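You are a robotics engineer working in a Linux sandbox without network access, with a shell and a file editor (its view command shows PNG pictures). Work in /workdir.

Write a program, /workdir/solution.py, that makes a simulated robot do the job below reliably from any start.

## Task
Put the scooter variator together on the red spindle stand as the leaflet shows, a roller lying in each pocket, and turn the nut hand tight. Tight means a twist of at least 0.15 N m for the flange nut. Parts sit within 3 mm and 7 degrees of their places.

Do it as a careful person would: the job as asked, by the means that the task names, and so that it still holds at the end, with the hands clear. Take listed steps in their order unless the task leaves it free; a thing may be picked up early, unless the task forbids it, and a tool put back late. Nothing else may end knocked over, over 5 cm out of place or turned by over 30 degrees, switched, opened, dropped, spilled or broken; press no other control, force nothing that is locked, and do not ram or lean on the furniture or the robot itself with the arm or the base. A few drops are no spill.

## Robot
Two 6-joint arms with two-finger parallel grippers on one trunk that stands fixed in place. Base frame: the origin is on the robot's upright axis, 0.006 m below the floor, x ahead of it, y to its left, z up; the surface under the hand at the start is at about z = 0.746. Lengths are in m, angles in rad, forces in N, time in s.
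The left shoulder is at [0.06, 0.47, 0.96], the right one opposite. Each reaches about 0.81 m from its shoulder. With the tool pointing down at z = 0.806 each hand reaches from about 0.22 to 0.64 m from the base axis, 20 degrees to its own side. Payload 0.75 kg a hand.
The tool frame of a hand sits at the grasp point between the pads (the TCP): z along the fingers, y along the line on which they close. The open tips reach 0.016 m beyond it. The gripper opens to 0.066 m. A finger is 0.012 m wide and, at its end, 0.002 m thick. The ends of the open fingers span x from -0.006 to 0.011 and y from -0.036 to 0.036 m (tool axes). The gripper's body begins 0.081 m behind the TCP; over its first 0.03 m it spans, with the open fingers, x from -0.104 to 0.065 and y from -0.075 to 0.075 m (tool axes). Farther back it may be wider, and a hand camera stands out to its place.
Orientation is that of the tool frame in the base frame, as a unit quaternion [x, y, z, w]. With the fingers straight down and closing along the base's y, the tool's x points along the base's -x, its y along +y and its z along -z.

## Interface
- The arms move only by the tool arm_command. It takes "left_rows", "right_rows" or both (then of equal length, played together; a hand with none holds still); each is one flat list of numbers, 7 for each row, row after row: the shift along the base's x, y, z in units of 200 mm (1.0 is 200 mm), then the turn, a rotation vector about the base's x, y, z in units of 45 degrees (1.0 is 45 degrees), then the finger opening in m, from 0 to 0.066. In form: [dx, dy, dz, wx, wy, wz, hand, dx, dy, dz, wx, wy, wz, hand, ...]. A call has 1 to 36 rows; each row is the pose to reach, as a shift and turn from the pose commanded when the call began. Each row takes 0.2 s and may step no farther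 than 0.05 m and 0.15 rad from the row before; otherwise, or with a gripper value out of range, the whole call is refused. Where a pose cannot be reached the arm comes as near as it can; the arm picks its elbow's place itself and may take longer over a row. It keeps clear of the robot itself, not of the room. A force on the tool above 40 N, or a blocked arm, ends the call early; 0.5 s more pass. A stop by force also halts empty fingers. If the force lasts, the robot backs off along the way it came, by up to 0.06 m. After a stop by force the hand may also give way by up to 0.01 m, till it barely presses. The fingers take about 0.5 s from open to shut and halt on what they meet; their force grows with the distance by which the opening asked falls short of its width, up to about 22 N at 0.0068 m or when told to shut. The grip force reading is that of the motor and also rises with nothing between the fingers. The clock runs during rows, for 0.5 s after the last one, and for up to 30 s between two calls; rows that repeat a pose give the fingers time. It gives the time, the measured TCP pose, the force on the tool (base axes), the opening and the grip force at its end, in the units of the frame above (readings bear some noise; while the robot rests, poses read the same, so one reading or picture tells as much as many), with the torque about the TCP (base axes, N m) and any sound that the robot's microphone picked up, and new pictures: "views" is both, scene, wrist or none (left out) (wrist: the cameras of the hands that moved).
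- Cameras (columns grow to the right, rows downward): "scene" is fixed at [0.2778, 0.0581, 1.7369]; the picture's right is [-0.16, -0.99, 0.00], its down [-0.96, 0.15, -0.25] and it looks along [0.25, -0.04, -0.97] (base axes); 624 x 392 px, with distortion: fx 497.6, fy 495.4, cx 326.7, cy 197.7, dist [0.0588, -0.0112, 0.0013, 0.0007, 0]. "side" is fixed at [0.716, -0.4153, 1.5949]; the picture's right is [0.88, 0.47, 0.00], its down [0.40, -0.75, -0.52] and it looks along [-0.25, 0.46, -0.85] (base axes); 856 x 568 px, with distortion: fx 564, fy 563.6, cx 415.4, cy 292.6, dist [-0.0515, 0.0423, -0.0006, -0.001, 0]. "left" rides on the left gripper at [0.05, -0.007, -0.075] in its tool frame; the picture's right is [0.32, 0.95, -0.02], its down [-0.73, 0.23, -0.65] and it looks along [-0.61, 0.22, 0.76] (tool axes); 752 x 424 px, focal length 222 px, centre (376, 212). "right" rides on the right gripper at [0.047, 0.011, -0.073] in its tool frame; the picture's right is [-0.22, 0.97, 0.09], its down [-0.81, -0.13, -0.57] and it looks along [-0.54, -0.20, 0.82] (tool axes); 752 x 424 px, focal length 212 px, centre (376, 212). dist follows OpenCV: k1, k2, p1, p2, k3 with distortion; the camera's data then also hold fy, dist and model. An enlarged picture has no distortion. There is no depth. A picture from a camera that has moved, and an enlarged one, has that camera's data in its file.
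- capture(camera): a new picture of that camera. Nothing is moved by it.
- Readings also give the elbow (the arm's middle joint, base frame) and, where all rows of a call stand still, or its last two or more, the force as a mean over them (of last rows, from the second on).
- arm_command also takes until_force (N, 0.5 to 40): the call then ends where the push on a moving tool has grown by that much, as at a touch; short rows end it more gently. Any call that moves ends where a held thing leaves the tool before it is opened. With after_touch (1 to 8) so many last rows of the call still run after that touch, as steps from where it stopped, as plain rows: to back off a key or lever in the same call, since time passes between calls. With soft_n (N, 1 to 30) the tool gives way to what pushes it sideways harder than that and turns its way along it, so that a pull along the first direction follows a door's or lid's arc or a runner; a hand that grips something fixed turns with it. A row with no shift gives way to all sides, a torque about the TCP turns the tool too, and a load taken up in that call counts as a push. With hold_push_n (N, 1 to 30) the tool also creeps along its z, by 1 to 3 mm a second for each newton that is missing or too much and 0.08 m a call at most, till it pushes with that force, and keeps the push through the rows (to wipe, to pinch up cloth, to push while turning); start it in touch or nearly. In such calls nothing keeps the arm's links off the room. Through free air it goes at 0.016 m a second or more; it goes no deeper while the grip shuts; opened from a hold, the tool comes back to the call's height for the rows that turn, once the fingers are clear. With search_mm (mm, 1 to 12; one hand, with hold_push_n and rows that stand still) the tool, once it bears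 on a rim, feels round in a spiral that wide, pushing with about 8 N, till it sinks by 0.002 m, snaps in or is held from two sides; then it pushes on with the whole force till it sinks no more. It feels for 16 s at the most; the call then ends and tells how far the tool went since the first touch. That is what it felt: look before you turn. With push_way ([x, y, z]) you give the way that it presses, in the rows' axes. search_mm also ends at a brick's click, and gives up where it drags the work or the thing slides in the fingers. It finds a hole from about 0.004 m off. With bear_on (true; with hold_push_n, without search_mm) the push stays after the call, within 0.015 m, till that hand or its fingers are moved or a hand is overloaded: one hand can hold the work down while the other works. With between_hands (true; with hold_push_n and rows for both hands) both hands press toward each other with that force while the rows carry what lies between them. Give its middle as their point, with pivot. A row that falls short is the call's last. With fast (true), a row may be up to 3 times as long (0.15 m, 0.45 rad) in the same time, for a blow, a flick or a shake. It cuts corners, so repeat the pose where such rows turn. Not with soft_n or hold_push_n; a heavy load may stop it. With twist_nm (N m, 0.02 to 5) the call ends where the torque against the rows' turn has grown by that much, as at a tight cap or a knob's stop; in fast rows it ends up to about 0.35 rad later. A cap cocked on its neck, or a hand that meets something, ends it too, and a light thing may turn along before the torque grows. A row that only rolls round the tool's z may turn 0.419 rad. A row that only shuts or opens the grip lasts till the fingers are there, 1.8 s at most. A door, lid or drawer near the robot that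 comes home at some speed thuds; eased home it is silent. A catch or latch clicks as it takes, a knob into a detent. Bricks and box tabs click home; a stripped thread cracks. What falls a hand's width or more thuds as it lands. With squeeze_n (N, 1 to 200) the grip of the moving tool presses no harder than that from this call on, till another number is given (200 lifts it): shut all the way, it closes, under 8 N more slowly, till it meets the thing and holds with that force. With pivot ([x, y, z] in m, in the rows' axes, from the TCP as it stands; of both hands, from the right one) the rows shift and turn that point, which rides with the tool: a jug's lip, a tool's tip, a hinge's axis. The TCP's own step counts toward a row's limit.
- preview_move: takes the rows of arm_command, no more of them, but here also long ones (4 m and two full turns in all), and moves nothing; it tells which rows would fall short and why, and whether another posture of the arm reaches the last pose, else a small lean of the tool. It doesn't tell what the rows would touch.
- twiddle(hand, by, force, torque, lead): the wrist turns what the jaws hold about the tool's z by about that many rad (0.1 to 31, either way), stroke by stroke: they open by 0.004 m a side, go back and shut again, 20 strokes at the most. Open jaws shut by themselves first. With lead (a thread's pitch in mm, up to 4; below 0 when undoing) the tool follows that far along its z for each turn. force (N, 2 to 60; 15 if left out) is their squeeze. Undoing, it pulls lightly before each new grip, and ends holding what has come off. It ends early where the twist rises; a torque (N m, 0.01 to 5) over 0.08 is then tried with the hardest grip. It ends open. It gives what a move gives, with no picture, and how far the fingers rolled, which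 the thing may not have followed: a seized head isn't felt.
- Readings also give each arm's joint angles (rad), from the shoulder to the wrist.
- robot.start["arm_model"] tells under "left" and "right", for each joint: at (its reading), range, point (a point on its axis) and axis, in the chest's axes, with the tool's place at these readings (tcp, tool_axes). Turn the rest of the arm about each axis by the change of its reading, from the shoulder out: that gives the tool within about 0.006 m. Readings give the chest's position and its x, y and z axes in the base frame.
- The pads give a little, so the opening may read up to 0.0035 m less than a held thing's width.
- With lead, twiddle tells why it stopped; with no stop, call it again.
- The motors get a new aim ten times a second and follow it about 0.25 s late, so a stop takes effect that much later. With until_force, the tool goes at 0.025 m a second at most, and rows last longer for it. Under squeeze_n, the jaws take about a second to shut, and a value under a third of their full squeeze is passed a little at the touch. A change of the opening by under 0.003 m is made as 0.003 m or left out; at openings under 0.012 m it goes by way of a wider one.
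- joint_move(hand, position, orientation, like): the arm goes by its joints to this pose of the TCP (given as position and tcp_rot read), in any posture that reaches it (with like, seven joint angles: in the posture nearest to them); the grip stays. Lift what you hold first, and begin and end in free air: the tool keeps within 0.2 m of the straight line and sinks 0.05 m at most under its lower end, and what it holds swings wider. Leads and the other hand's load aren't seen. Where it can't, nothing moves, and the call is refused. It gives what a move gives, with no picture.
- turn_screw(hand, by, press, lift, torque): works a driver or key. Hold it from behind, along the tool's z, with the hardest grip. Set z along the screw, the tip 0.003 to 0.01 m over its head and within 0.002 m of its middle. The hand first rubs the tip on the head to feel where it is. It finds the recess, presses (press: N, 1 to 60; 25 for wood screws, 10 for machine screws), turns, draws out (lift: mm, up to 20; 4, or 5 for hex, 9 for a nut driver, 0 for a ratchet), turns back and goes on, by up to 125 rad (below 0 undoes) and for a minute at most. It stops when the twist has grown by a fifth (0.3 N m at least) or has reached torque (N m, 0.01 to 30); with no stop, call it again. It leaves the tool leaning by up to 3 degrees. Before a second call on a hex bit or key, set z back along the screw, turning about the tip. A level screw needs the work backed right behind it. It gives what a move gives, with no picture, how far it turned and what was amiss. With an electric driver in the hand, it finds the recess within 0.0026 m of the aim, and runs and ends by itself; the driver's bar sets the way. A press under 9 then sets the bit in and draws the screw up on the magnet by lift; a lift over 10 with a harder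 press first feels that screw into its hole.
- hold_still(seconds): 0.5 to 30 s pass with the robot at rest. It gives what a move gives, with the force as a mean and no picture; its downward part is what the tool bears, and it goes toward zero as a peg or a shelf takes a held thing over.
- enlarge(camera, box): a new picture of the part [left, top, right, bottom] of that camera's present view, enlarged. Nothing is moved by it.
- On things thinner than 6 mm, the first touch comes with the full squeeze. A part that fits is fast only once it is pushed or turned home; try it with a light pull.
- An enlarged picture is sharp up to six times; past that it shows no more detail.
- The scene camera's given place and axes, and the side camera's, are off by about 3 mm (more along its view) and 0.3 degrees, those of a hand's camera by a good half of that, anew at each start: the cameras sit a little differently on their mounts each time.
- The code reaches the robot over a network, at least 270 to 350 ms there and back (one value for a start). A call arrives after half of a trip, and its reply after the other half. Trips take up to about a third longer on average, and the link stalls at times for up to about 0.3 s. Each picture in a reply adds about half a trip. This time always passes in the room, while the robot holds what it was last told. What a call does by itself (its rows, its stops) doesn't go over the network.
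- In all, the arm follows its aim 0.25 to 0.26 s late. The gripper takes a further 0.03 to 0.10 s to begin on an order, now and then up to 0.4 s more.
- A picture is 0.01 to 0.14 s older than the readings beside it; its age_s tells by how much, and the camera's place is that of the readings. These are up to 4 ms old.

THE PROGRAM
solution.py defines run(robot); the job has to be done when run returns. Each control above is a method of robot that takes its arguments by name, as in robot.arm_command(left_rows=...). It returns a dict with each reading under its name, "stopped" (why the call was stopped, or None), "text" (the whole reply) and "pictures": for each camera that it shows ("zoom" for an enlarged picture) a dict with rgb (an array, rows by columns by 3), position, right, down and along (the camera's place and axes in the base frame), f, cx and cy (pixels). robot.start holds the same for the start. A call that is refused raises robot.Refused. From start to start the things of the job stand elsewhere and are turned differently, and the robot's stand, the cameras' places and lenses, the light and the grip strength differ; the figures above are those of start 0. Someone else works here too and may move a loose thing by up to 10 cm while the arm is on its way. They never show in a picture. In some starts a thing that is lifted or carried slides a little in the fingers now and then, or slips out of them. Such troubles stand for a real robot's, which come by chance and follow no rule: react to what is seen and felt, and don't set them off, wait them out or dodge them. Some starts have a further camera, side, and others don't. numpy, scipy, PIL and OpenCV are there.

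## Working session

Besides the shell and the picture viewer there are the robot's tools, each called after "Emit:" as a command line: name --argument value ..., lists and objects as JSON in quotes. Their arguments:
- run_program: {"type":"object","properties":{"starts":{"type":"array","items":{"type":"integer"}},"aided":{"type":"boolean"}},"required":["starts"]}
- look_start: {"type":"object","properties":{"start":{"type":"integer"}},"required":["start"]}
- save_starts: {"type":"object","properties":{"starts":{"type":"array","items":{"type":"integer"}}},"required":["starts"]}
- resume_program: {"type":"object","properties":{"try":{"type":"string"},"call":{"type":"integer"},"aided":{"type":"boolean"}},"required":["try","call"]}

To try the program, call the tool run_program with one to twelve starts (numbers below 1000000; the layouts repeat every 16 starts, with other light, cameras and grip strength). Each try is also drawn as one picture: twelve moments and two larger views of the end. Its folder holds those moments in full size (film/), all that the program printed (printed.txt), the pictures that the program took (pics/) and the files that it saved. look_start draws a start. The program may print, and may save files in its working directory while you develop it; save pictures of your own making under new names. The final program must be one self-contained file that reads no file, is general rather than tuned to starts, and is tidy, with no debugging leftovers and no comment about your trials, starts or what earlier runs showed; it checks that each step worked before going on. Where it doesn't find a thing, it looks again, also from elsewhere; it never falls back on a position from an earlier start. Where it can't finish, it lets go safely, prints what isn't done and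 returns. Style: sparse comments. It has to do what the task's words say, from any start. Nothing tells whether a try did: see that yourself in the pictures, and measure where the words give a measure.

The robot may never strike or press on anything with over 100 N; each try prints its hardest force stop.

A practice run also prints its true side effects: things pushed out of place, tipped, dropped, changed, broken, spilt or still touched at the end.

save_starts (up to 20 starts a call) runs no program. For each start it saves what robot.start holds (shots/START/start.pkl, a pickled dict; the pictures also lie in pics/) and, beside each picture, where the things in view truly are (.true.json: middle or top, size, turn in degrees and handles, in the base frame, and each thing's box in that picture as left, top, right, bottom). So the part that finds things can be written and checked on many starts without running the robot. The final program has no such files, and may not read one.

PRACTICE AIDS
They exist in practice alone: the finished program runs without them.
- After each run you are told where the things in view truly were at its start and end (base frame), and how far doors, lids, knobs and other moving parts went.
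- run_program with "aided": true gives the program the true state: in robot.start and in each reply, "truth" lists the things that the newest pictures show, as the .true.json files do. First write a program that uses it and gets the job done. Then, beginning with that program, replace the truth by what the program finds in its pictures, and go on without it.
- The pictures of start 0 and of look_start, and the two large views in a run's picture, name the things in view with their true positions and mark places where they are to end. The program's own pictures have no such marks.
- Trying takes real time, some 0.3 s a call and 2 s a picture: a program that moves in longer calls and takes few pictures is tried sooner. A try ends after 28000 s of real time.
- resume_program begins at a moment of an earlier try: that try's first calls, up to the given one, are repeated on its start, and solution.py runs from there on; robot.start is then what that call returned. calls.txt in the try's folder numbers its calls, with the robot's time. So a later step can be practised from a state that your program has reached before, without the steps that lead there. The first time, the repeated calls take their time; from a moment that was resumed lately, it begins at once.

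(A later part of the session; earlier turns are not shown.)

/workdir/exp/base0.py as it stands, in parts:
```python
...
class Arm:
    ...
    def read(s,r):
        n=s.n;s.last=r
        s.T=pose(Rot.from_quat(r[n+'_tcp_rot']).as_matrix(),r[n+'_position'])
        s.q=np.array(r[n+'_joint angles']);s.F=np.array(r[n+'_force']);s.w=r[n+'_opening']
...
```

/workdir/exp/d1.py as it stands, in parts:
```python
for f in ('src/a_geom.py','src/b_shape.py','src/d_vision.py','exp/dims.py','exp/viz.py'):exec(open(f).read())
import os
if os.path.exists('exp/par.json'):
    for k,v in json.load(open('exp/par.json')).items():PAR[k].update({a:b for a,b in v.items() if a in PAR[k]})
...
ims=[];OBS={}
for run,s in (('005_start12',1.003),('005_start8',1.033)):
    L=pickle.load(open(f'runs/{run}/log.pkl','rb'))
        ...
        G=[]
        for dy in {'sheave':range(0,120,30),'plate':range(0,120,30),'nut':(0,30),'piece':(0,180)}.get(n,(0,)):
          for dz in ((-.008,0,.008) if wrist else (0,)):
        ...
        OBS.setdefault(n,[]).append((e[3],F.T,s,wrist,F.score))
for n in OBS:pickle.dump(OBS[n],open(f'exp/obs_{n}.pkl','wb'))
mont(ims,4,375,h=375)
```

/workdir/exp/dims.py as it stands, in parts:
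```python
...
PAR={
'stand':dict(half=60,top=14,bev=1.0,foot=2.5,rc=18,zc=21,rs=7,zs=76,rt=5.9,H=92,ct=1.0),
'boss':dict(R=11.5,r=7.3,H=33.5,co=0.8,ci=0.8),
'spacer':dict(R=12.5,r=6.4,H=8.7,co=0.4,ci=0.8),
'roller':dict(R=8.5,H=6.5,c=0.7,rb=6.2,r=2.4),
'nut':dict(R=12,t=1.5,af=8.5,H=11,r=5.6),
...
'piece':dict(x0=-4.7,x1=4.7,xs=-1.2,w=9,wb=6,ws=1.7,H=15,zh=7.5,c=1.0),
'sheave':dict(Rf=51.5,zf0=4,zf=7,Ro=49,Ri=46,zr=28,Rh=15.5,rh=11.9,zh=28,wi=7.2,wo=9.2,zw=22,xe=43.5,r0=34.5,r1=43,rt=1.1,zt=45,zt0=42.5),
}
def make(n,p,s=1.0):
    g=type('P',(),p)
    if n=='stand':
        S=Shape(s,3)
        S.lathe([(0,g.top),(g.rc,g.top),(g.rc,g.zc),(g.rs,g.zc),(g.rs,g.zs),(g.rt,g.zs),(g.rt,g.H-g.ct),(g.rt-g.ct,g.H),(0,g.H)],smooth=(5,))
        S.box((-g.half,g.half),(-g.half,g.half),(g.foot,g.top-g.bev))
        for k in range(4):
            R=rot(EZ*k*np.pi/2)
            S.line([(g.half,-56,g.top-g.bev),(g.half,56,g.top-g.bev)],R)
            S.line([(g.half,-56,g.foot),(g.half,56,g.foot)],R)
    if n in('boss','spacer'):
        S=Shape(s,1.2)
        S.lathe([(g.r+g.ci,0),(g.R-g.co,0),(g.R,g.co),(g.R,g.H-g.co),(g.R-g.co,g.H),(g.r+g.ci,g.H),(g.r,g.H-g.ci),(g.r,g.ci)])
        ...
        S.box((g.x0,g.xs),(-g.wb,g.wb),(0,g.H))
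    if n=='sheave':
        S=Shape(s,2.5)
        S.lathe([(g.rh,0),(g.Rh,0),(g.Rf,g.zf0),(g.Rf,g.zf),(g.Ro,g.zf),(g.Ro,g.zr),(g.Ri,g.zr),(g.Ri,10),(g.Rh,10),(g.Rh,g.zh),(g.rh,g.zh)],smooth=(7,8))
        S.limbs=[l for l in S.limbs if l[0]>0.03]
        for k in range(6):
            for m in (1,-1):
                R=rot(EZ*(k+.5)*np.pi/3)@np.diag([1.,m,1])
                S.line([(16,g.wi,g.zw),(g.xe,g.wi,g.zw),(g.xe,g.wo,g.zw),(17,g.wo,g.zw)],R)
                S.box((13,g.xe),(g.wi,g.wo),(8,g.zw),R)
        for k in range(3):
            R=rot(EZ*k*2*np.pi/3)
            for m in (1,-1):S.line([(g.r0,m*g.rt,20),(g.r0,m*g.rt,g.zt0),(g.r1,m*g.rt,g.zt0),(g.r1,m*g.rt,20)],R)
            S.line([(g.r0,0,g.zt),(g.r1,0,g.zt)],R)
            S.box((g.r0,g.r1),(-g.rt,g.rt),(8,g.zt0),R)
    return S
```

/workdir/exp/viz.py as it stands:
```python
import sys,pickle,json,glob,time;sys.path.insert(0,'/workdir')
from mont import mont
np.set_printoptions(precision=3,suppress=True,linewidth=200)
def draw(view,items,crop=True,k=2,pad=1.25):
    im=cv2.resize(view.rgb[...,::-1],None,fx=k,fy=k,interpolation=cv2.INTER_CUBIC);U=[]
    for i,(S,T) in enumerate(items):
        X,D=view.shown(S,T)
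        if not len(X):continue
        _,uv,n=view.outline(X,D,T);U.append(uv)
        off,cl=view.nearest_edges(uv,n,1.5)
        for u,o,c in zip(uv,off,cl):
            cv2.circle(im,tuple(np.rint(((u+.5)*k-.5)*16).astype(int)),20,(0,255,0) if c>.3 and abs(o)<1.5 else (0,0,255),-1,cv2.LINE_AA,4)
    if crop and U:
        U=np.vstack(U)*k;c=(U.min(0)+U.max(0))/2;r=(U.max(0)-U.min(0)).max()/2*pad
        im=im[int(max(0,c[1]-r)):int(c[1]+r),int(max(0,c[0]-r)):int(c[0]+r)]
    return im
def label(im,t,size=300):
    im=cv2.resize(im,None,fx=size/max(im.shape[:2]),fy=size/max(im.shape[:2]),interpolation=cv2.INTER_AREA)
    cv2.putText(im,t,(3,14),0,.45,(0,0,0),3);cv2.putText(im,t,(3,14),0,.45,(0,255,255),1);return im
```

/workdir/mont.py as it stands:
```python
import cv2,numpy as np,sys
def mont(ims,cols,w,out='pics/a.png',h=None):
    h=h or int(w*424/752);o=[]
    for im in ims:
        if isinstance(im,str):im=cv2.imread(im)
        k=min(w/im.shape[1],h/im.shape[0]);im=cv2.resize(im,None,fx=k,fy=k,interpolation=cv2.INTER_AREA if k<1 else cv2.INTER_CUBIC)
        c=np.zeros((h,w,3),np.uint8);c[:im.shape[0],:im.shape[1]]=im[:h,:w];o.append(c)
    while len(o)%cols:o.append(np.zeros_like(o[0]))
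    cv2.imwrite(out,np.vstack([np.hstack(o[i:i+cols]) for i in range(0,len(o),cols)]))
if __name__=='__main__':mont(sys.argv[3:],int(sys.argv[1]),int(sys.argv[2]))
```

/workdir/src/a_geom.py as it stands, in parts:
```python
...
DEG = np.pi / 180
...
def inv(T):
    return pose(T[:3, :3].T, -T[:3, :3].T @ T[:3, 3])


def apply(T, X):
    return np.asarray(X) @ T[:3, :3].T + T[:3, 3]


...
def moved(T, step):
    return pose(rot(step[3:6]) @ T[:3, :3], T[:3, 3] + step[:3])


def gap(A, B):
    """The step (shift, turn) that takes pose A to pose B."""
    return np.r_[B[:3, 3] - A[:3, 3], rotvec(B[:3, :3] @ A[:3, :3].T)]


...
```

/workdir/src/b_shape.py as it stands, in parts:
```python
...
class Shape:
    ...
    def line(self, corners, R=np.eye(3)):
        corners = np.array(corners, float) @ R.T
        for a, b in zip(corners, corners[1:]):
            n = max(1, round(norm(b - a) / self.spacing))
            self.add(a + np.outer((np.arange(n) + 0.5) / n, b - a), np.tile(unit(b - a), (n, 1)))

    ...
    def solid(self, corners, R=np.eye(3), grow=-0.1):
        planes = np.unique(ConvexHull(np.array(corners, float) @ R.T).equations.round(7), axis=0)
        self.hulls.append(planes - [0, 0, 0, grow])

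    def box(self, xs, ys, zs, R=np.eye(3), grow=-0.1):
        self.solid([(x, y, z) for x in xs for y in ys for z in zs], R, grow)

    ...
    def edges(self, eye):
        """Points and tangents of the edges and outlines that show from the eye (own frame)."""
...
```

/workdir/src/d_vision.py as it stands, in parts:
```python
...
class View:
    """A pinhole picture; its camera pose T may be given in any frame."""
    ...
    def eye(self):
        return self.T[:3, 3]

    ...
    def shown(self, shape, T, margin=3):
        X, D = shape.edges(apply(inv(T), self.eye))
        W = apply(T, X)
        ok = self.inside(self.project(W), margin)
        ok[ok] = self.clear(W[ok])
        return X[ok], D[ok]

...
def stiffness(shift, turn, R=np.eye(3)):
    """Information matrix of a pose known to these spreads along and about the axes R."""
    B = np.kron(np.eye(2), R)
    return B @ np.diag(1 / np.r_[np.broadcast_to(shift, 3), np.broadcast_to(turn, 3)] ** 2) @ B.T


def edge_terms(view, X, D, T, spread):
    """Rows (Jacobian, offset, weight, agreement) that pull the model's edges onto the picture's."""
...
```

View /workdir/pics/a.png

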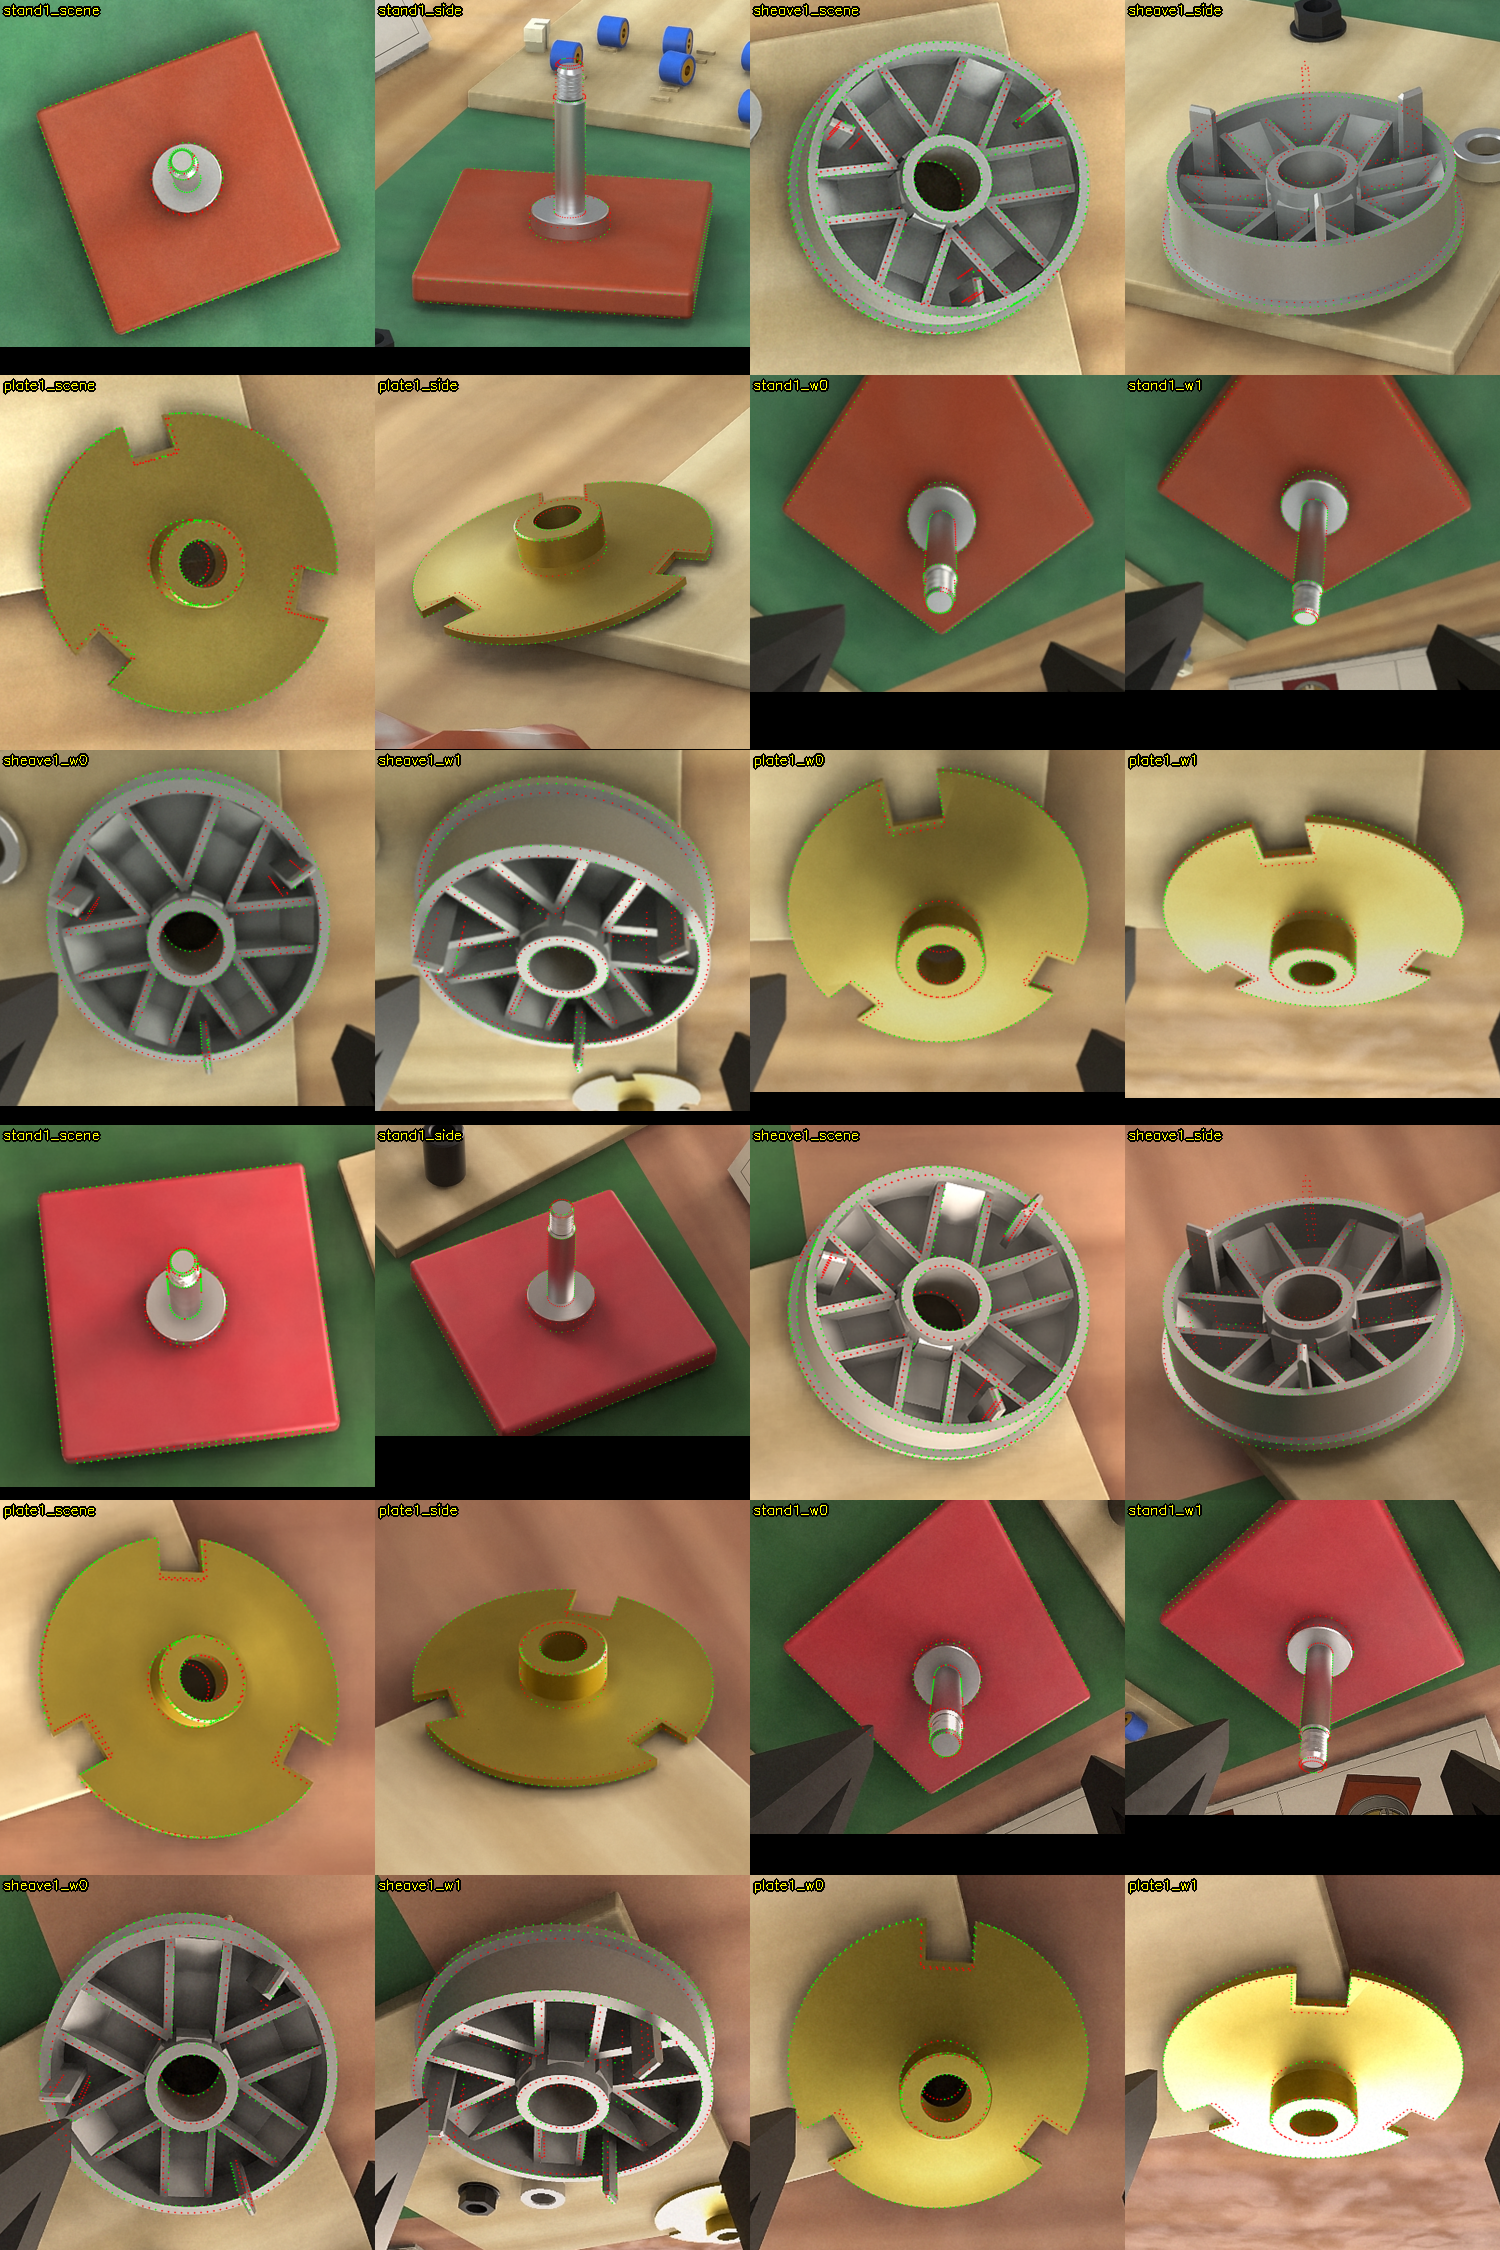

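```bash
cd /workdir; cat > exp/sizes.py <<'E'
import json,glob,numpy as np
from scipy.optimize import linprog
D={}
for s in range(16):
    for f in glob.glob(f'shots/{s}/pics/*.true.json'):
        for t in json.load(open(f))['things']:
            if 'board' in t['name']:continue
            for i in range(3):D.setdefault((t['name'],i),{})[s]=t['size'][i]*1e3
K=list(D);A=[];b=[];n=16+len(K)
for j,k in enumerate(K):
    for s,v in D[k].items():
        r=np.zeros(n);r[s]=1;r[16+j]=1;A+=[r,-r];b+=[np.log(v+.5),-np.log(v-.5)]
e=np.zeros((1,n));e[0,16+K.index(('spindle stand',0))]=1
out=[]
for i in range(n):
    c=np.zeros(n);c[i]=1
    r=[np.exp(linprog(c*m,A,b,e,[np.log(120)],bounds=(None,None)).x[i]) for m in (1,-1)]
    print(i if i<16 else K[i-16],np.round(r,4 if i<16 else 2),end='; ')
    if i<16:out.append(round(np.mean(r),4))
json.dump(out,open('exp/scales.json','w'))
E
python3 exp/sizes.py
sed -i "s/{'sheave':range(0,120,30),'plate':range(0,120,30)/{'sheave':(30,),'plate':(30,)/" exp/d1.py
cat > exp/d2.py <<'E'
for f in ('src/a_geom.py','src/b_shape.py','src/d_vision.py','exp/dims.py','exp/viz.py'):exec(open(f).read())
import os
from scipy.spatial import cKDTree
if os.path.exists('exp/par.json'):
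    for k,v in json.load(open('exp/par.json')).items():PAR[k].update({a:b for a,b in v.items() if a in PAR[k]})
n=sys.argv[1];fix=dict(a.split('=') for a in sys.argv[2:] if '=' in a);p=PAR[n];p.update({k:float(v) for k,v in fix.items()})
p.update({a.split('~')[0]:float(a.split('~')[1]) for a in sys.argv[2:] if '~' in a})
O=pickle.load(open(f'exp/obs_{n}.pkl','rb'))
V=[View(o[0]) for o in O];Ts=[o[1] for o in O];ss=[o[2] for o in O];T0=list(Ts)
free=[k for k in p if k not in fix]
def sc(p):
    Sh={s:make(n,p,s) for s in set(ss)};a=[]
    for v,T,s in zip(V,Ts,ss):
        X,D=v.shown(Sh[s],T);a.append(edge_terms(v,X,D,T,1.5)[3]-0.3)
    return np.concatenate(a).sum()
for rnd in range(3):
    for k in free:
        ds=np.arange(-2.4,2.5,.3) if Ts and make(n,p).radius>.03 else np.arange(-1.2,1.3,.15)
        if abs(p[k])<2:ds=ds/3
        p[k]+=ds[np.argmax([sc({**p,k:p[k]+d}) for d in ds])]
    for spread in (3,3,3,2,2,2,2,1.5,1.5):
        N=len(free)+6*len(V);H=np.eye(N)*1e-6;g=np.zeros(N);H[range(len(free)),range(len(free))]+=4;ag=[]
        Sh={s:make(n,p,s) for s in set(ss)};Sd={(s,k):make(n,{**p,k:p[k]+.002},s) for s in set(ss) for k in free}
        for i,(v,T,s) in enumerate(zip(V,Ts,ss)):
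            X,D=v.shown(Sh[s],T);J,off,w,a=edge_terms(v,X,D,T,spread);ag.append(a.mean());cols=[]
            for k in free:
                X2,_=Sd[s,k].edges(apply(inv(T),v.eye));d,j=cKDTree(X2).query(X)
                cols.append((J[:,:3]*((X2[j]-X)@T[:3,:3].T)).sum(1)/.002*(d<1e-5))
            JJ=np.c_[np.array(cols).T,J];ix=np.r_[:len(free),len(free)+6*i:len(free)+6*i+6]
            H[np.ix_(ix,ix)]+=JJ.T@(JJ*w[:,None]);g[ix]+=JJ.T@(w*off)
            pr=stiffness(.02,3*DEG) if O[i][3] else stiffness(.01,.5*DEG);H[np.ix_(ix[-6:],ix[-6:])]+=pr;g[ix[-6:]]+=pr@gap(T,T0[i])
        d=np.linalg.solve(H,g)
        for j,k in enumerate(free):p[k]+=d[j]
        Ts=[moved(T,d[len(free)+6*i:][:6]) for i,T in enumerate(Ts)]
sd=np.sqrt(np.diag(np.linalg.inv(H)))
print(n,np.round(ag,2));print(' '.join('%s=%.2f(%.2f)'%(k,p[k],sd[j]) for j,k in enumerate(free)))
json.dump(PAR,open('exp/par.json','w'))
pickle.dump([(o[0],T,*o[2:]) for o,T in zip(O,Ts)],open(f'exp/obs_{n}.pkl','wb'))
E
python3 exp/d1.py stand sheave plate >/dev/null; echo; python3 exp/d1.py boss spacer nut roller piece | cut -c1-130
```

```text
0 [0.9908 0.9958]; 1 [0.9958 0.9998]; 2 [1.0076 1.0125]; 3 [0.9958 0.9998]; 4 [0.9723 0.9792]; 5 [0.9958 0.9998]; 6 [0.967  0.9708]; 7 [0.9975 1.0042]; 8 [1.0292 1.0362]; 9 [1.0292 1.0362]; 10 [1.0042 1.0095]; 11 [0.9723 0.9792]; 12 [0.9958 1.0042]; 13 [1.0208 1.0277]; 14 [1.0125 1.0176]; 15 [1.0076 1.0125]; ('spindle stand', 0) [120. 120.]; ('spindle stand', 1) [119.52 120.48]; ('spindle stand', 2) [91.88 92.35]; ('drive boss', 0) [22.98 23.14]; ('drive boss', 1) [22.98 23.14]; ('drive boss', 2) [33.51 33.64]; ('sliding sheave', 0) [103.52 103.93]; ('sliding sheave', 1) [103.52 103.93]; ('sliding sheave', 2) [44.94 45.31]; ('blue roller', 0) [17.2  17.37]; ('blue roller',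 1) [17.2  17.37]; ('blue roller', 2) [13.37 13.53]; ('ramp plate', 0) [85.15 85.71]; ('ramp plate', 1) [84.44 84.85]; ('ramp plate', 2) [15.31 15.44]; ('slide piece', 0) [10.54 10.8 ]; ('slide piece', 1) [18.03 18.27]; ('slide piece', 2) [15.31 15.44]; ('spacer', 0) [24.81 25.19]; ('spacer', 1) [24.81 25.19]; ('spacer', 2) [8.54 8.74]; ('flange nut', 0) [23.84 24.17]; ('flange nut', 1) [23.84 24.17]; ('flange nut', 2) [11.1  11.17]; 
005_start12 boss1_scene 0.63 0.63 294 [ -1.801   4.06  -10.017] [-0.03   0.134 57.296] yaw -0.0 0.06s
005_start12 boss1_side 0.69 0.65 275 [-1.352  0.333 -2.096] [ 0.044  0.063 57.296] yaw 0.1 0.08s
005_start12 roller1_scene 0.63 0.57 196 [-0.494  4.589  7.361] [ 54.874 -16.48    0.068] yaw -0.7 0.05s
005_start12 roller1_side 0.65 0.62 234 [-5.254 21.348  6.113] [ 55.021 -15.984  -0.068] yaw -0.2 0.08s
005_start12 piece1_scene 0.56 0.60 174 [-0.655  7.169  9.425] [-0.172  0.189 57.295] yaw 0.5 0.08s
005_start12 piece1_side 0.59 0.52 177 [-2.692  6.326 -0.268] [ 0.268  0.099 57.295] yaw -0.2 0.10s
005_start12 piece2_scene 0.61 0.59 184 [0.507 7.066 9.712] [ 0.14   0.328 57.295] yaw -0.0 0.05s
005_start12 piece2_side 0.63 0.61 178 [-2.974 14.026  2.561] [ 0.063  0.619 57.292] yaw -1.7 0.06s
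005_start12 piece3_scene 0.60 0.68 130 [-1.068  5.233 10.761] [ 0.503 -0.017 57.294] yaw -0.6 0.05s
005_start12 piece3_side 0.59 0.61 201 [-3.957  8.033  0.775] [-0.011  0.143 57.296] yaw -0.2 0.06s
005_start12 spacer1_scene 0.67 0.56 268 [-0.556  3.591 -4.624] [ 0.099  0.035 57.296] yaw -0.0 0.04s
005_start12 spacer1_side 0.68 0.67 262 [-1.419  1.217 -1.223] [ 0.067 -0.031 57.296] yaw 0.0 0.05s
005_start12 nut1_scene 0.59 0.51 262 [-0.444  3.235 -7.088] [-0.019 -0.147 57.296] yaw 31.7 0.06s
005_start12 nut1_side 0.61 0.52 261 [-2.421  6.197  1.782] [-0.296  0.726 57.29 ] yaw 0.3 0.08s
005_start12 boss1_w0 0.66 0.57 289 [ 0.407 -5.25  -1.898] [ 0.26   0.455 57.293] yaw -0.2 0.07s
005_start12 boss1_w1 0.69 0.69 269 [ 1.279 -3.533  1.918] [ 0.348  0.89  57.288] yaw 2.4 0.07s
005_start12 roller1_w0 0.51 0.55 227 [ 2.587 -4.978 -2.509] [ 56.302 -10.619   0.348] yaw 5.3 0.08s
005_start12 roller1_w1 0.59 0.49 231 [-7.633  4.152 -2.8  ] [ 55.639 -13.502   2.185] yaw 2.4 0.07s
005_start12 piece1_w0 0.44 0.48 179 [ 0.148 -3.725  1.191] [-0.926  1.953 57.255] yaw 5.6 0.07s
005_start12 piece1_w1 0.41 0.54 177 [-4.2    7.606 -4.884] [-2.547  4.812 57.037] yaw 7.1 0.07s
005_start12 piece2_w0 0.43 0.67 183 [ 0.937 -4.962 -1.029] [-0.277  2.327 57.248] yaw 8.1 0.07s
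005_start12 piece2_w1 0.43 0.68 197 [-2.913  5.228 -5.032] [-1.483  3.928 57.142] yaw 8.0 0.08s
005_start12 piece3_w0 0.47 0.69 148 [ 1.442 -5.834 -1.973] [-0.805  3.673 57.172] yaw 6.5 0.08s
005_start12 piece3_w1 0.48 0.72 189 [-3.246  4.51  -3.602] [-4.554  3.61  57.   ] yaw 6.4 0.10s
005_start12 spacer1_w0 0.69 0.51 251 [-0.059 -4.173  1.374] [-4.372  1.492 57.109] yaw -0.0 0.08s
005_start12 spacer1_w1 0.74 0.68 267 [ 0.676 -1.968  3.215] [-0.662  1.318 57.277] yaw -0.3 0.08s
005_start12 nut1_w0 0.60 0.51 279 [-2.506 -2.708 10.048] [-1.666  1.534 57.251] yaw 1.2 0.09s
005_start12 nut1_w1 0.60 0.45 255 [-3.447 -0.162  6.911] [-2.385 -0.09  57.246] yaw 1.4 0.10s
005_start8 boss1_scene 0.71 0.68 292 [-4.592 -5.419 -9.945] [-0.171  0.716 57.291] yaw -0.0 0.03s
005_start8 boss1_side 0.71 0.62 288 [ 4.637  5.852 -6.069] [ 0.262  0.557 57.292] yaw 0.1 0.05s
005_start8 roller1_scene 0.64 0.65 234 [ 1.325 -3.6   12.549] [-55.091  15.738  -0.232] yaw 0.1 0.04s
005_start8 roller1_side 0.66 0.60 196 [-1.475 -7.25  17.203] [-55.06   15.85    0.101] yaw -0.1 0.05s
005_start8 piece1_scene 0.61 0.57 184 [ 0.781 -2.094 12.682] [ 0.145 -0.166 57.295] yaw -0.1 0.05s
005_start8 piece1_side 0.65 0.65 188 [-1.664 -3.107 11.949] [-0.187  0.185 57.295] yaw -0.2 0.07s
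005_start8 piece2_scene 0.60 0.56 180 [ 1.133 -2.836 12.136] [-0.061 -0.037 57.296] yaw -0.2 0.07s
005_start8 piece2_side 0.59 0.63 185 [-1.562 -3.87  13.634] [-0.1    0.07  57.296] yaw -0.2 0.08s
005_start8 piece3_scene 0.62 0.69 185 [ 0.495 -2.838 12.388] [ 0.02   0.049 57.296] yaw -0.2 0.06s
005_start8 piece3_side 0.59 0.53 181 [-2.698 -4.231 13.511] [-0.079  0.077 57.296] yaw -0.4 0.07s
005_start8 spacer1_scene 0.70 0.59 267 [-3.26  -6.307 -6.   ] [ 0.022  0.085 57.296] yaw 0.0 0.04s
005_start8 spacer1_side 0.70 0.65 285 [ 3.737  1.733 -1.658] [-0.039 -0.094 57.296] yaw -0.0 0.06s
005_start8 nut1_scene 0.63 0.50 272 [-3.174 -6.751 -4.622] [ 0.52  -0.294 57.293] yaw -4.9 0.06s
005_start8 nut1_side 0.63 0.42 266 [ -1.865 -10.655  12.75 ] [ 0.021 -0.076 57.296] yaw 0.4 0.07s
005_start8 boss1_w0 0.65 0.50 287 [  1.861 -14.676  -1.049] [-1.067  2.548 57.229] yaw -0.5 0.07s
005_start8 boss1_w1 0.62 0.62 246 [ 2.197 -8.298  9.292] [-0.566  1.415 57.276] yaw 5.0 0.07s
005_start8 roller1_w0 0.64 0.59 201 [-1.571  5.005  4.146] [-55.464  14.217  -2.103] yaw 1.6 0.07s
005_start8 roller1_w1 0.68 0.68 231 [-2.405  1.426  6.873] [-55.475  14.17   -2.138] yaw 1.7 0.08s
005_start8 piece1_w0 0.62 0.69 185 [-1.142  3.302  3.176] [-1.066 -1.653 57.262] yaw 2.7 0.09s
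005_start8 piece1_w1 0.65 0.72 191 [-1.412 -0.192  6.359] [-4.592 -0.98  57.103] yaw 3.2 0.08s
005_start8 piece2_w0 0.62 0.68 186 [-1.735  3.849  3.055] [-0.799 -0.983 57.282] yaw 2.1 0.08s
005_start8 piece2_w1 0.66 0.73 193 [-1.217 -0.787  5.973] [-5.185 -1.153 57.049] yaw 0.6 0.09s
005_start8 piece3_w0 0.64 0.67 180 [-0.417  3.451  3.214] [-2.603 -1.818 57.208] yaw 2.3 0.08s
005_start8 piece3_w1 0.60 0.72 166 [-0.83   0.629  6.255] [-5.373 -2.148 57.003] yaw 2.0 0.08s
005_start8 spacer1_w0 0.65 0.58 264 [  4.303 -11.76   -1.109] [-2.467  2.621 57.183] yaw -0.2 0.10s
005_start8 spacer1_w1 0.69 0.70 262 [ 4.383 -5.802  8.73 ] [-2.987  2.28  57.172] yaw 0.1 0.09s
005_start8 nut1_w0 0.59 0.61 278 [ -0.332 -11.504   9.392] [-4.043  3.115 57.068] yaw 0.6 0.09s
005_start8 nut1_w1 0.63 0.46 255 [ 3.23  -6.477 10.149] [-5.232  2.552 56.999] yaw 2.8 0.09s
```

```bash
cd /workdir; python3 - <<'E'
import json
exec(open('exp/dims.py').read())
for k in PAR:
    for a in PAR[k]:PAR[k][a]/=0.96
PAR['roller'].update(R=9,H=7);PAR['piece'].update(w=9.5,H=16,x0=-5,x1=5)
json.dump(PAR,open('exp/par.json','w'))
json.dump([round(s*.96,4) for s in json.load(open('exp/scales.json'))],open('exp/scales.json','w'))
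E
sed -i "s/1.003),/0.9603),/; s/,1.033))/,0.9914))/; s/'nut':(0,30)/'nut':(30,)/" exp/d1.py
python3 exp/d1.py stand sheave plate boss spacer nut roller piece >/dev/null
export OMP_NUM_THREADS=1 OPENBLAS_NUM_THREADS=1
(python3 exp/d2.py stand half=62.5 H=96; python3 exp/d2.py plate R=44.5;python3 exp/d2.py boss R=12;python3 exp/d2.py spacer R=13;python3 exp/d2.py nut R=12.5;python3 exp/d2.py roller R=9;python3 exp/d2.py piece w=9.5 H=16 x1=5; python3 exp/d2.py sheave Rf=54 zt=47)
```

```text
stand [0.88 0.7  0.67 0.69 0.77 0.71 0.8  0.69]
top=16.28(0.13) bev=1.84(0.10) foot=3.95(0.12) rc=17.97(0.03) zc=23.81(0.11) rs=7.01(0.02) zs=79.75(0.09) rt=6.06(0.03) ct=1.12(0.04)
plate [0.69 0.83 0.77 0.71 0.73 0.82 0.77 0.75]
t=2.48(0.03) Rh=13.00(0.02) H=15.99(0.03) r=7.06(0.02) nw=6.44(0.02) nr=33.84(0.02) c=0.51(0.02)
boss [0.77 0.81 0.76 0.86 0.81 0.82 0.85 0.8 ]
r=7.16(0.01) H=35.61(0.06) co=1.00(0.01) ci=1.03(0.01)
spacer [0.73 0.83 0.76 0.77 0.77 0.86 0.85 0.83]
r=7.11(0.01) H=9.02(0.02) co=0.42(0.01) ci=0.82(0.01)
nut [0.66 0.52 0.46 0.45 0.61 0.51 0.5  0.48]
t=1.39(0.03) af=8.53(0.02) H=11.48(0.04) r=6.32(0.01)
roller [0.69 0.71 0.67 0.59 0.68 0.69 0.6  0.76]
H=7.00(0.01) c=0.58(0.02) rb=6.78(0.03) r=2.15(0.04)
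piece [0.81 0.78 0.74 0.8  0.87 0.84 0.82 0.87 0.87 0.88 0.86 0.91 0.74 0.81 0.82 0.88 0.91 0.81 0.88 0.88 0.88 0.89 0.85 0.8 ]
x0=-6.04(0.01) xs=-1.94(0.02) wb=5.99(0.01) ws=1.82(0.01) zh=7.96(0.02) c=0.95(0.06)
sheave [0.8  0.66 0.78 0.69 0.78 0.74 0.81 0.72]
zf0=8.34(0.10) zf=11.50(0.09) Ro=50.92(0.02) Ri=47.31(0.02) zr=32.27(0.08) Rh=16.24(0.02) rh=12.06(0.02) zh=30.28(0.09) wi=7.43(0.02) wo=10.58(0.02) zw=23.19(0.09) xe=48.52(0.50) r0=38.93(0.03) r1=47.89(0.04) rt=1.56(0.02) zt0=44.83(0.10)
```

```bash
cd /workdir; cat > exp/d3.py <<'E'
for f in ('src/a_geom.py','src/b_shape.py','src/d_vision.py','exp/dims.py','exp/viz.py'):exec(open(f).read())
PAR=json.load(open('exp/par.json'))
ims=[]
for a in sys.argv[1:]:
    n,i=a.split(':')
    for i in i.split(','):
        o=pickle.load(open(f'exp/obs_{n}.pkl','rb'))[int(i)];v=View(o[0]);v.tensor
        if n=='nut':v.rgb=(255*(v.rgb/255.)**.5).astype(np.uint8)
        S=make(n,PAR[n],o[2])
        if n=='stand':
            k=S.points[:,2]>.07;S.points=S.points[k];S.tangents=S.tangents[k];S.limbs=[l for l in S.limbs if l[1]>.07]
        ims.append(draw(v,[(S,o[1])],k=2 if n=='sheave' else 5,pad=1.1))
mont(ims,3,500,h=500)
E
python3 exp/d3.py nut:1,2,3,7 stand:1,3 sheave:0,1,5
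```

```text
(no output)
```

View /workdir/pics/a.png

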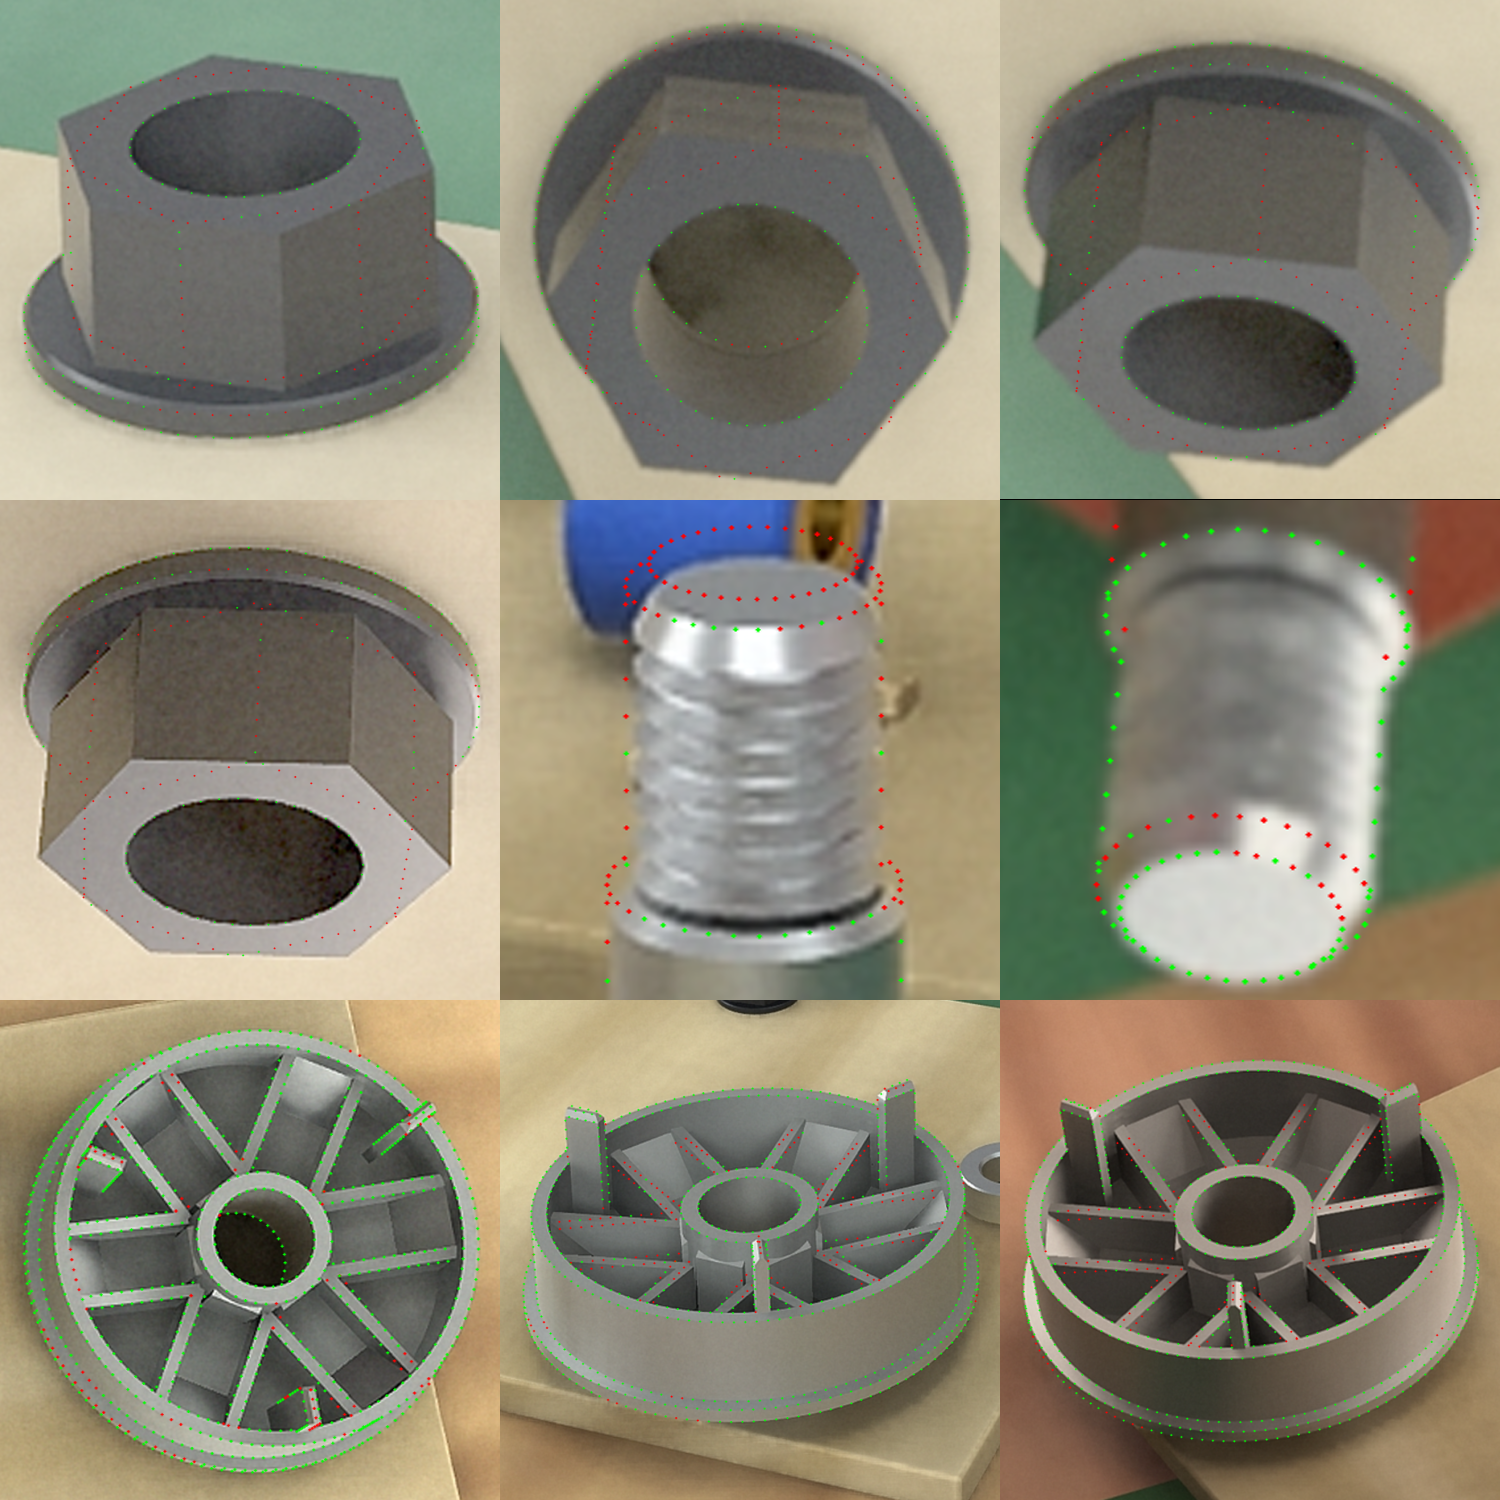

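```bash
cd /workdir; export OMP_NUM_THREADS=1 OPENBLAS_NUM_THREADS=1; python3 - <<'E'
import json
s=open('exp/dims.py').read()
s=s.replace("S.line([(16,g.wi,g.zw),(g.xe,g.wi,g.zw),(g.xe,g.wo,g.zw),(17,g.wo,g.zw)],R)","[S.line([(19,y,z),(43,y,z)],R) for y,z in ((g.wi,g.zi),(g.wm,g.zm),(g.wo,g.zw))]")
s=s.replace("S.box((13,g.xe),(g.wi,g.wo),(8,g.zw),R)","S.solid([(x,y,z) for x in (15,44) for y,z in ((g.wi,8),(g.wi,g.zi),(g.wm,g.zm),(g.wo,g.zw),(g.wo,8))],R);S.line([(g.xe,0,g.ze),(g.xe,7,g.ze)],R);S.line([(g.xf,0,g.zfl),(g.xf,7.3,g.zfl),(18,7.3,g.zfl)],R);S.line([(g.xi,0,g.zii),(g.xi,7,g.zii)],R)")
s=s.replace("zt0=42.5)","zt0=42.5,zi=23,wm=8.7,zm=24.5,ze=24.5,xf=33,zfl=11.5,xi=17.5,zii=23)")
s=s.replace("(g.rs,g.zs),(g.rt,g.zs),(g.rt,g.H-g.ct)","(g.rs,g.zs),(g.rt,g.zs+.5),(g.rt,g.H-g.ch)").replace("ct=1.0)","ct=1.0,ch=1.4)")
open('exp/dims.py','w').write(s)
P=json.load(open('exp/par.json'));P['nut']['af']=9.5;P['sheave'].update(xe=44.5,zw=24.5)
P['stand'].update(top=18,zc=25.5,zs=81,foot=5.5,rt=5.9)
json.dump(P,open('exp/par.json','w'))
E
sed -i "s/'nut':(30,)/'nut':(0,)/" exp/d1.py; python3 exp/d1.py nut stand >/dev/null; python3 exp/d2.py nut R=12.5; python3 exp/d2.py stand half=62.5 H=96;python3 exp/d2.py stand half=62.5 top=18; python3 exp/d2.py sheave Rf=54 zf=11.5;  python3 exp/d3.py nut:3 stand:1,3,5,7 sheave:1,2,7 boss:1; python3 mont.py 1 1200 pics/a.png 2>/dev/null; python3 exp/d3.py nut:3 stand:1,7 sheave:1,7 boss:1
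```

```text
nut [0.84 0.81 0.76 0.74 0.83 0.78 0.8  0.83]
t=1.43(0.03) af=9.55(0.01) H=11.44(0.03) r=6.32(0.01)
stand [0.86 0.79 0.8  0.78 0.79 0.77 0.83 0.81]
top=17.67(0.11) bev=1.91(0.09) foot=4.36(0.10) rc=17.99(0.03) zc=25.10(0.08) rs=7.01(0.02) zs=79.84(0.07) rt=5.99(0.03) ct=1.00(0.04) ch=1.94(0.09)
stand [0.86 0.79 0.8  0.78 0.79 0.77 0.83 0.81]
bev=1.91(0.09) foot=4.69(0.10) rc=17.99(0.03) zc=25.42(0.10) rs=7.01(0.02) zs=80.17(0.11) rt=5.99(0.03) H=96.33(0.11) ct=1.00(0.04) ch=1.94(0.09)
sheave [0.81 0.65 0.78 0.67 0.78 0.7  0.81 0.7 ]
zf0=8.34(0.05) Ro=50.92(0.02) Ri=47.31(0.02) zr=32.25(0.04) Rh=16.23(0.02) rh=12.06(0.02) zh=30.27(0.05) wi=7.43(0.02) wo=10.58(0.02) zw=23.28(0.06) xe=46.89(0.04) r0=38.93(0.03) r1=47.88(0.04) rt=1.56(0.02) zt=45.57(0.11) zt0=44.82(0.07) zi=23.38(0.06) wm=7.43(0.02) zm=23.38(0.06) ze=25.26(0.08) xf=35.96(0.05) zfl=13.43(0.10) xi=16.63(0.04) zii=24.22(0.09)
```

View /workdir/pics/a.png

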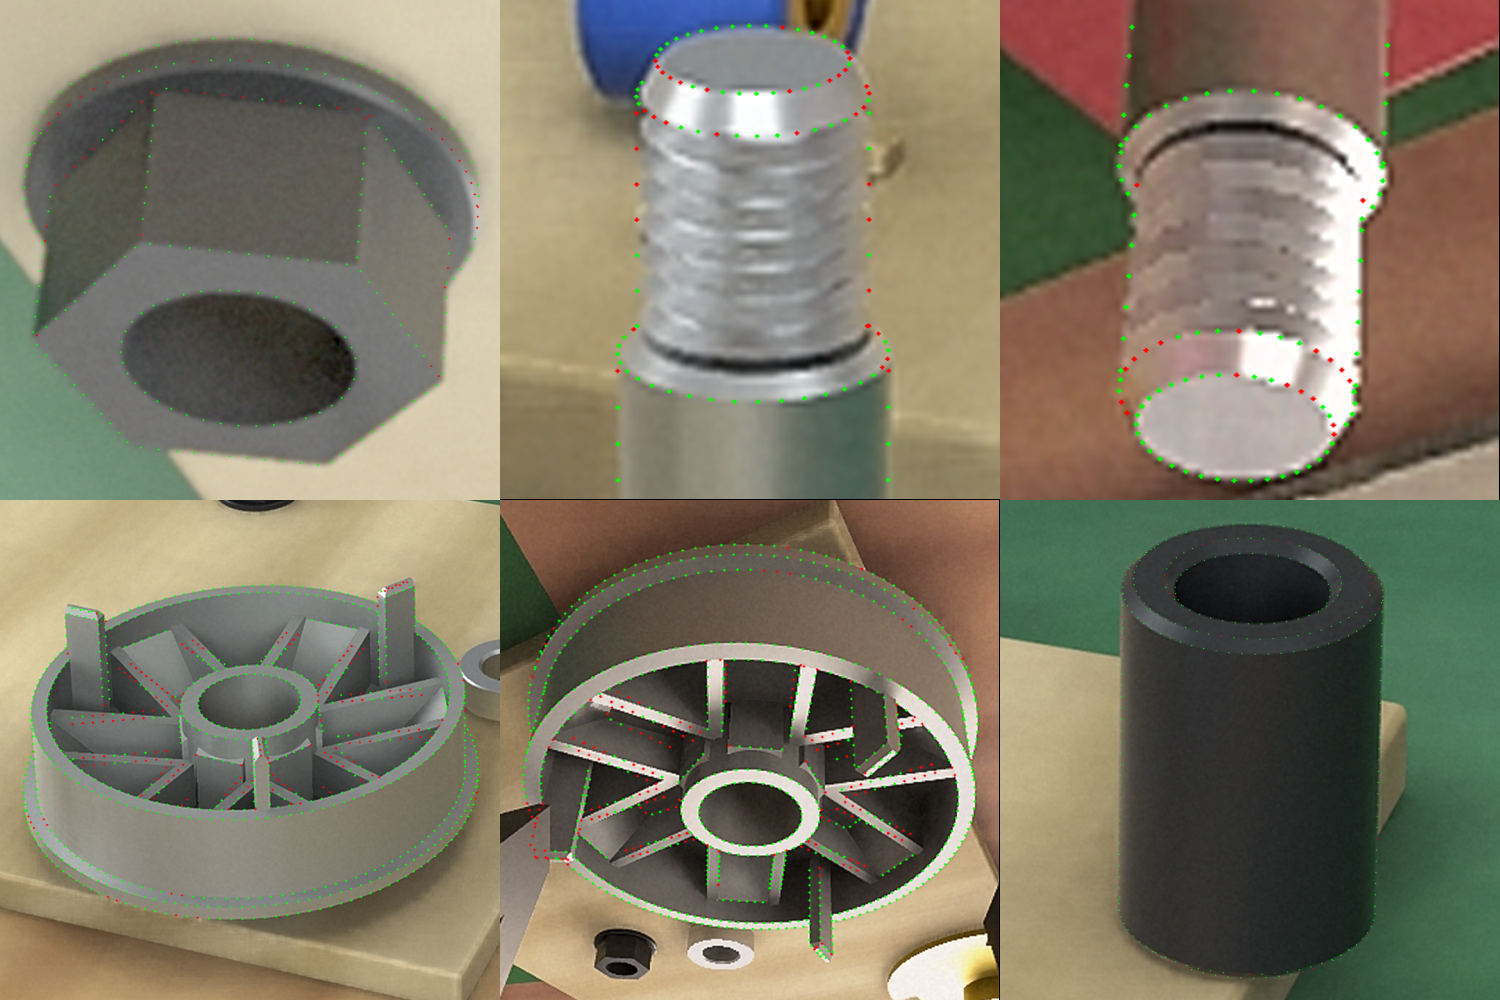

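```bash
cd /workdir; export OMP_NUM_THREADS=1 OPENBLAS_NUM_THREADS=1; sed -i 's/for y,z in ((g.wi,g.zi),(g.wm,g.zm),(g.wo,g.zw))/for y,z in ((g.wi,g.zi),(g.wo,g.zw))/' exp/dims.py; python3 exp/d2.py sheave Rf=54 zf=11.5 wo~9.5 zw~25.3 zt~47.2 wm=7.43 zm=23.3; python3 exp/d2.py boss H=35 R=12
```

```text
sheave [0.81 0.68 0.78 0.69 0.79 0.74 0.81 0.73]
zf0=8.34(0.05) Ro=50.92(0.02) Ri=47.31(0.02) zr=32.25(0.04) Rh=16.23(0.02) rh=12.06(0.02) zh=30.26(0.05) wi=7.43(0.02) wo=10.58(0.02) zw=23.23(0.06) xe=46.89(0.04) r0=38.93(0.03) r1=47.88(0.04) rt=1.56(0.02) zt=45.57(0.11) zt0=44.82(0.07) zi=23.34(0.06) ze=25.26(0.08) xf=35.96(0.05) zfl=13.43(0.10) xi=16.63(0.04) zii=24.22(0.09)
boss [0.77 0.8  0.76 0.83 0.81 0.79 0.85 0.89]
r=7.15(0.01) co=1.00(0.01) ci=1.02(0.01)
```

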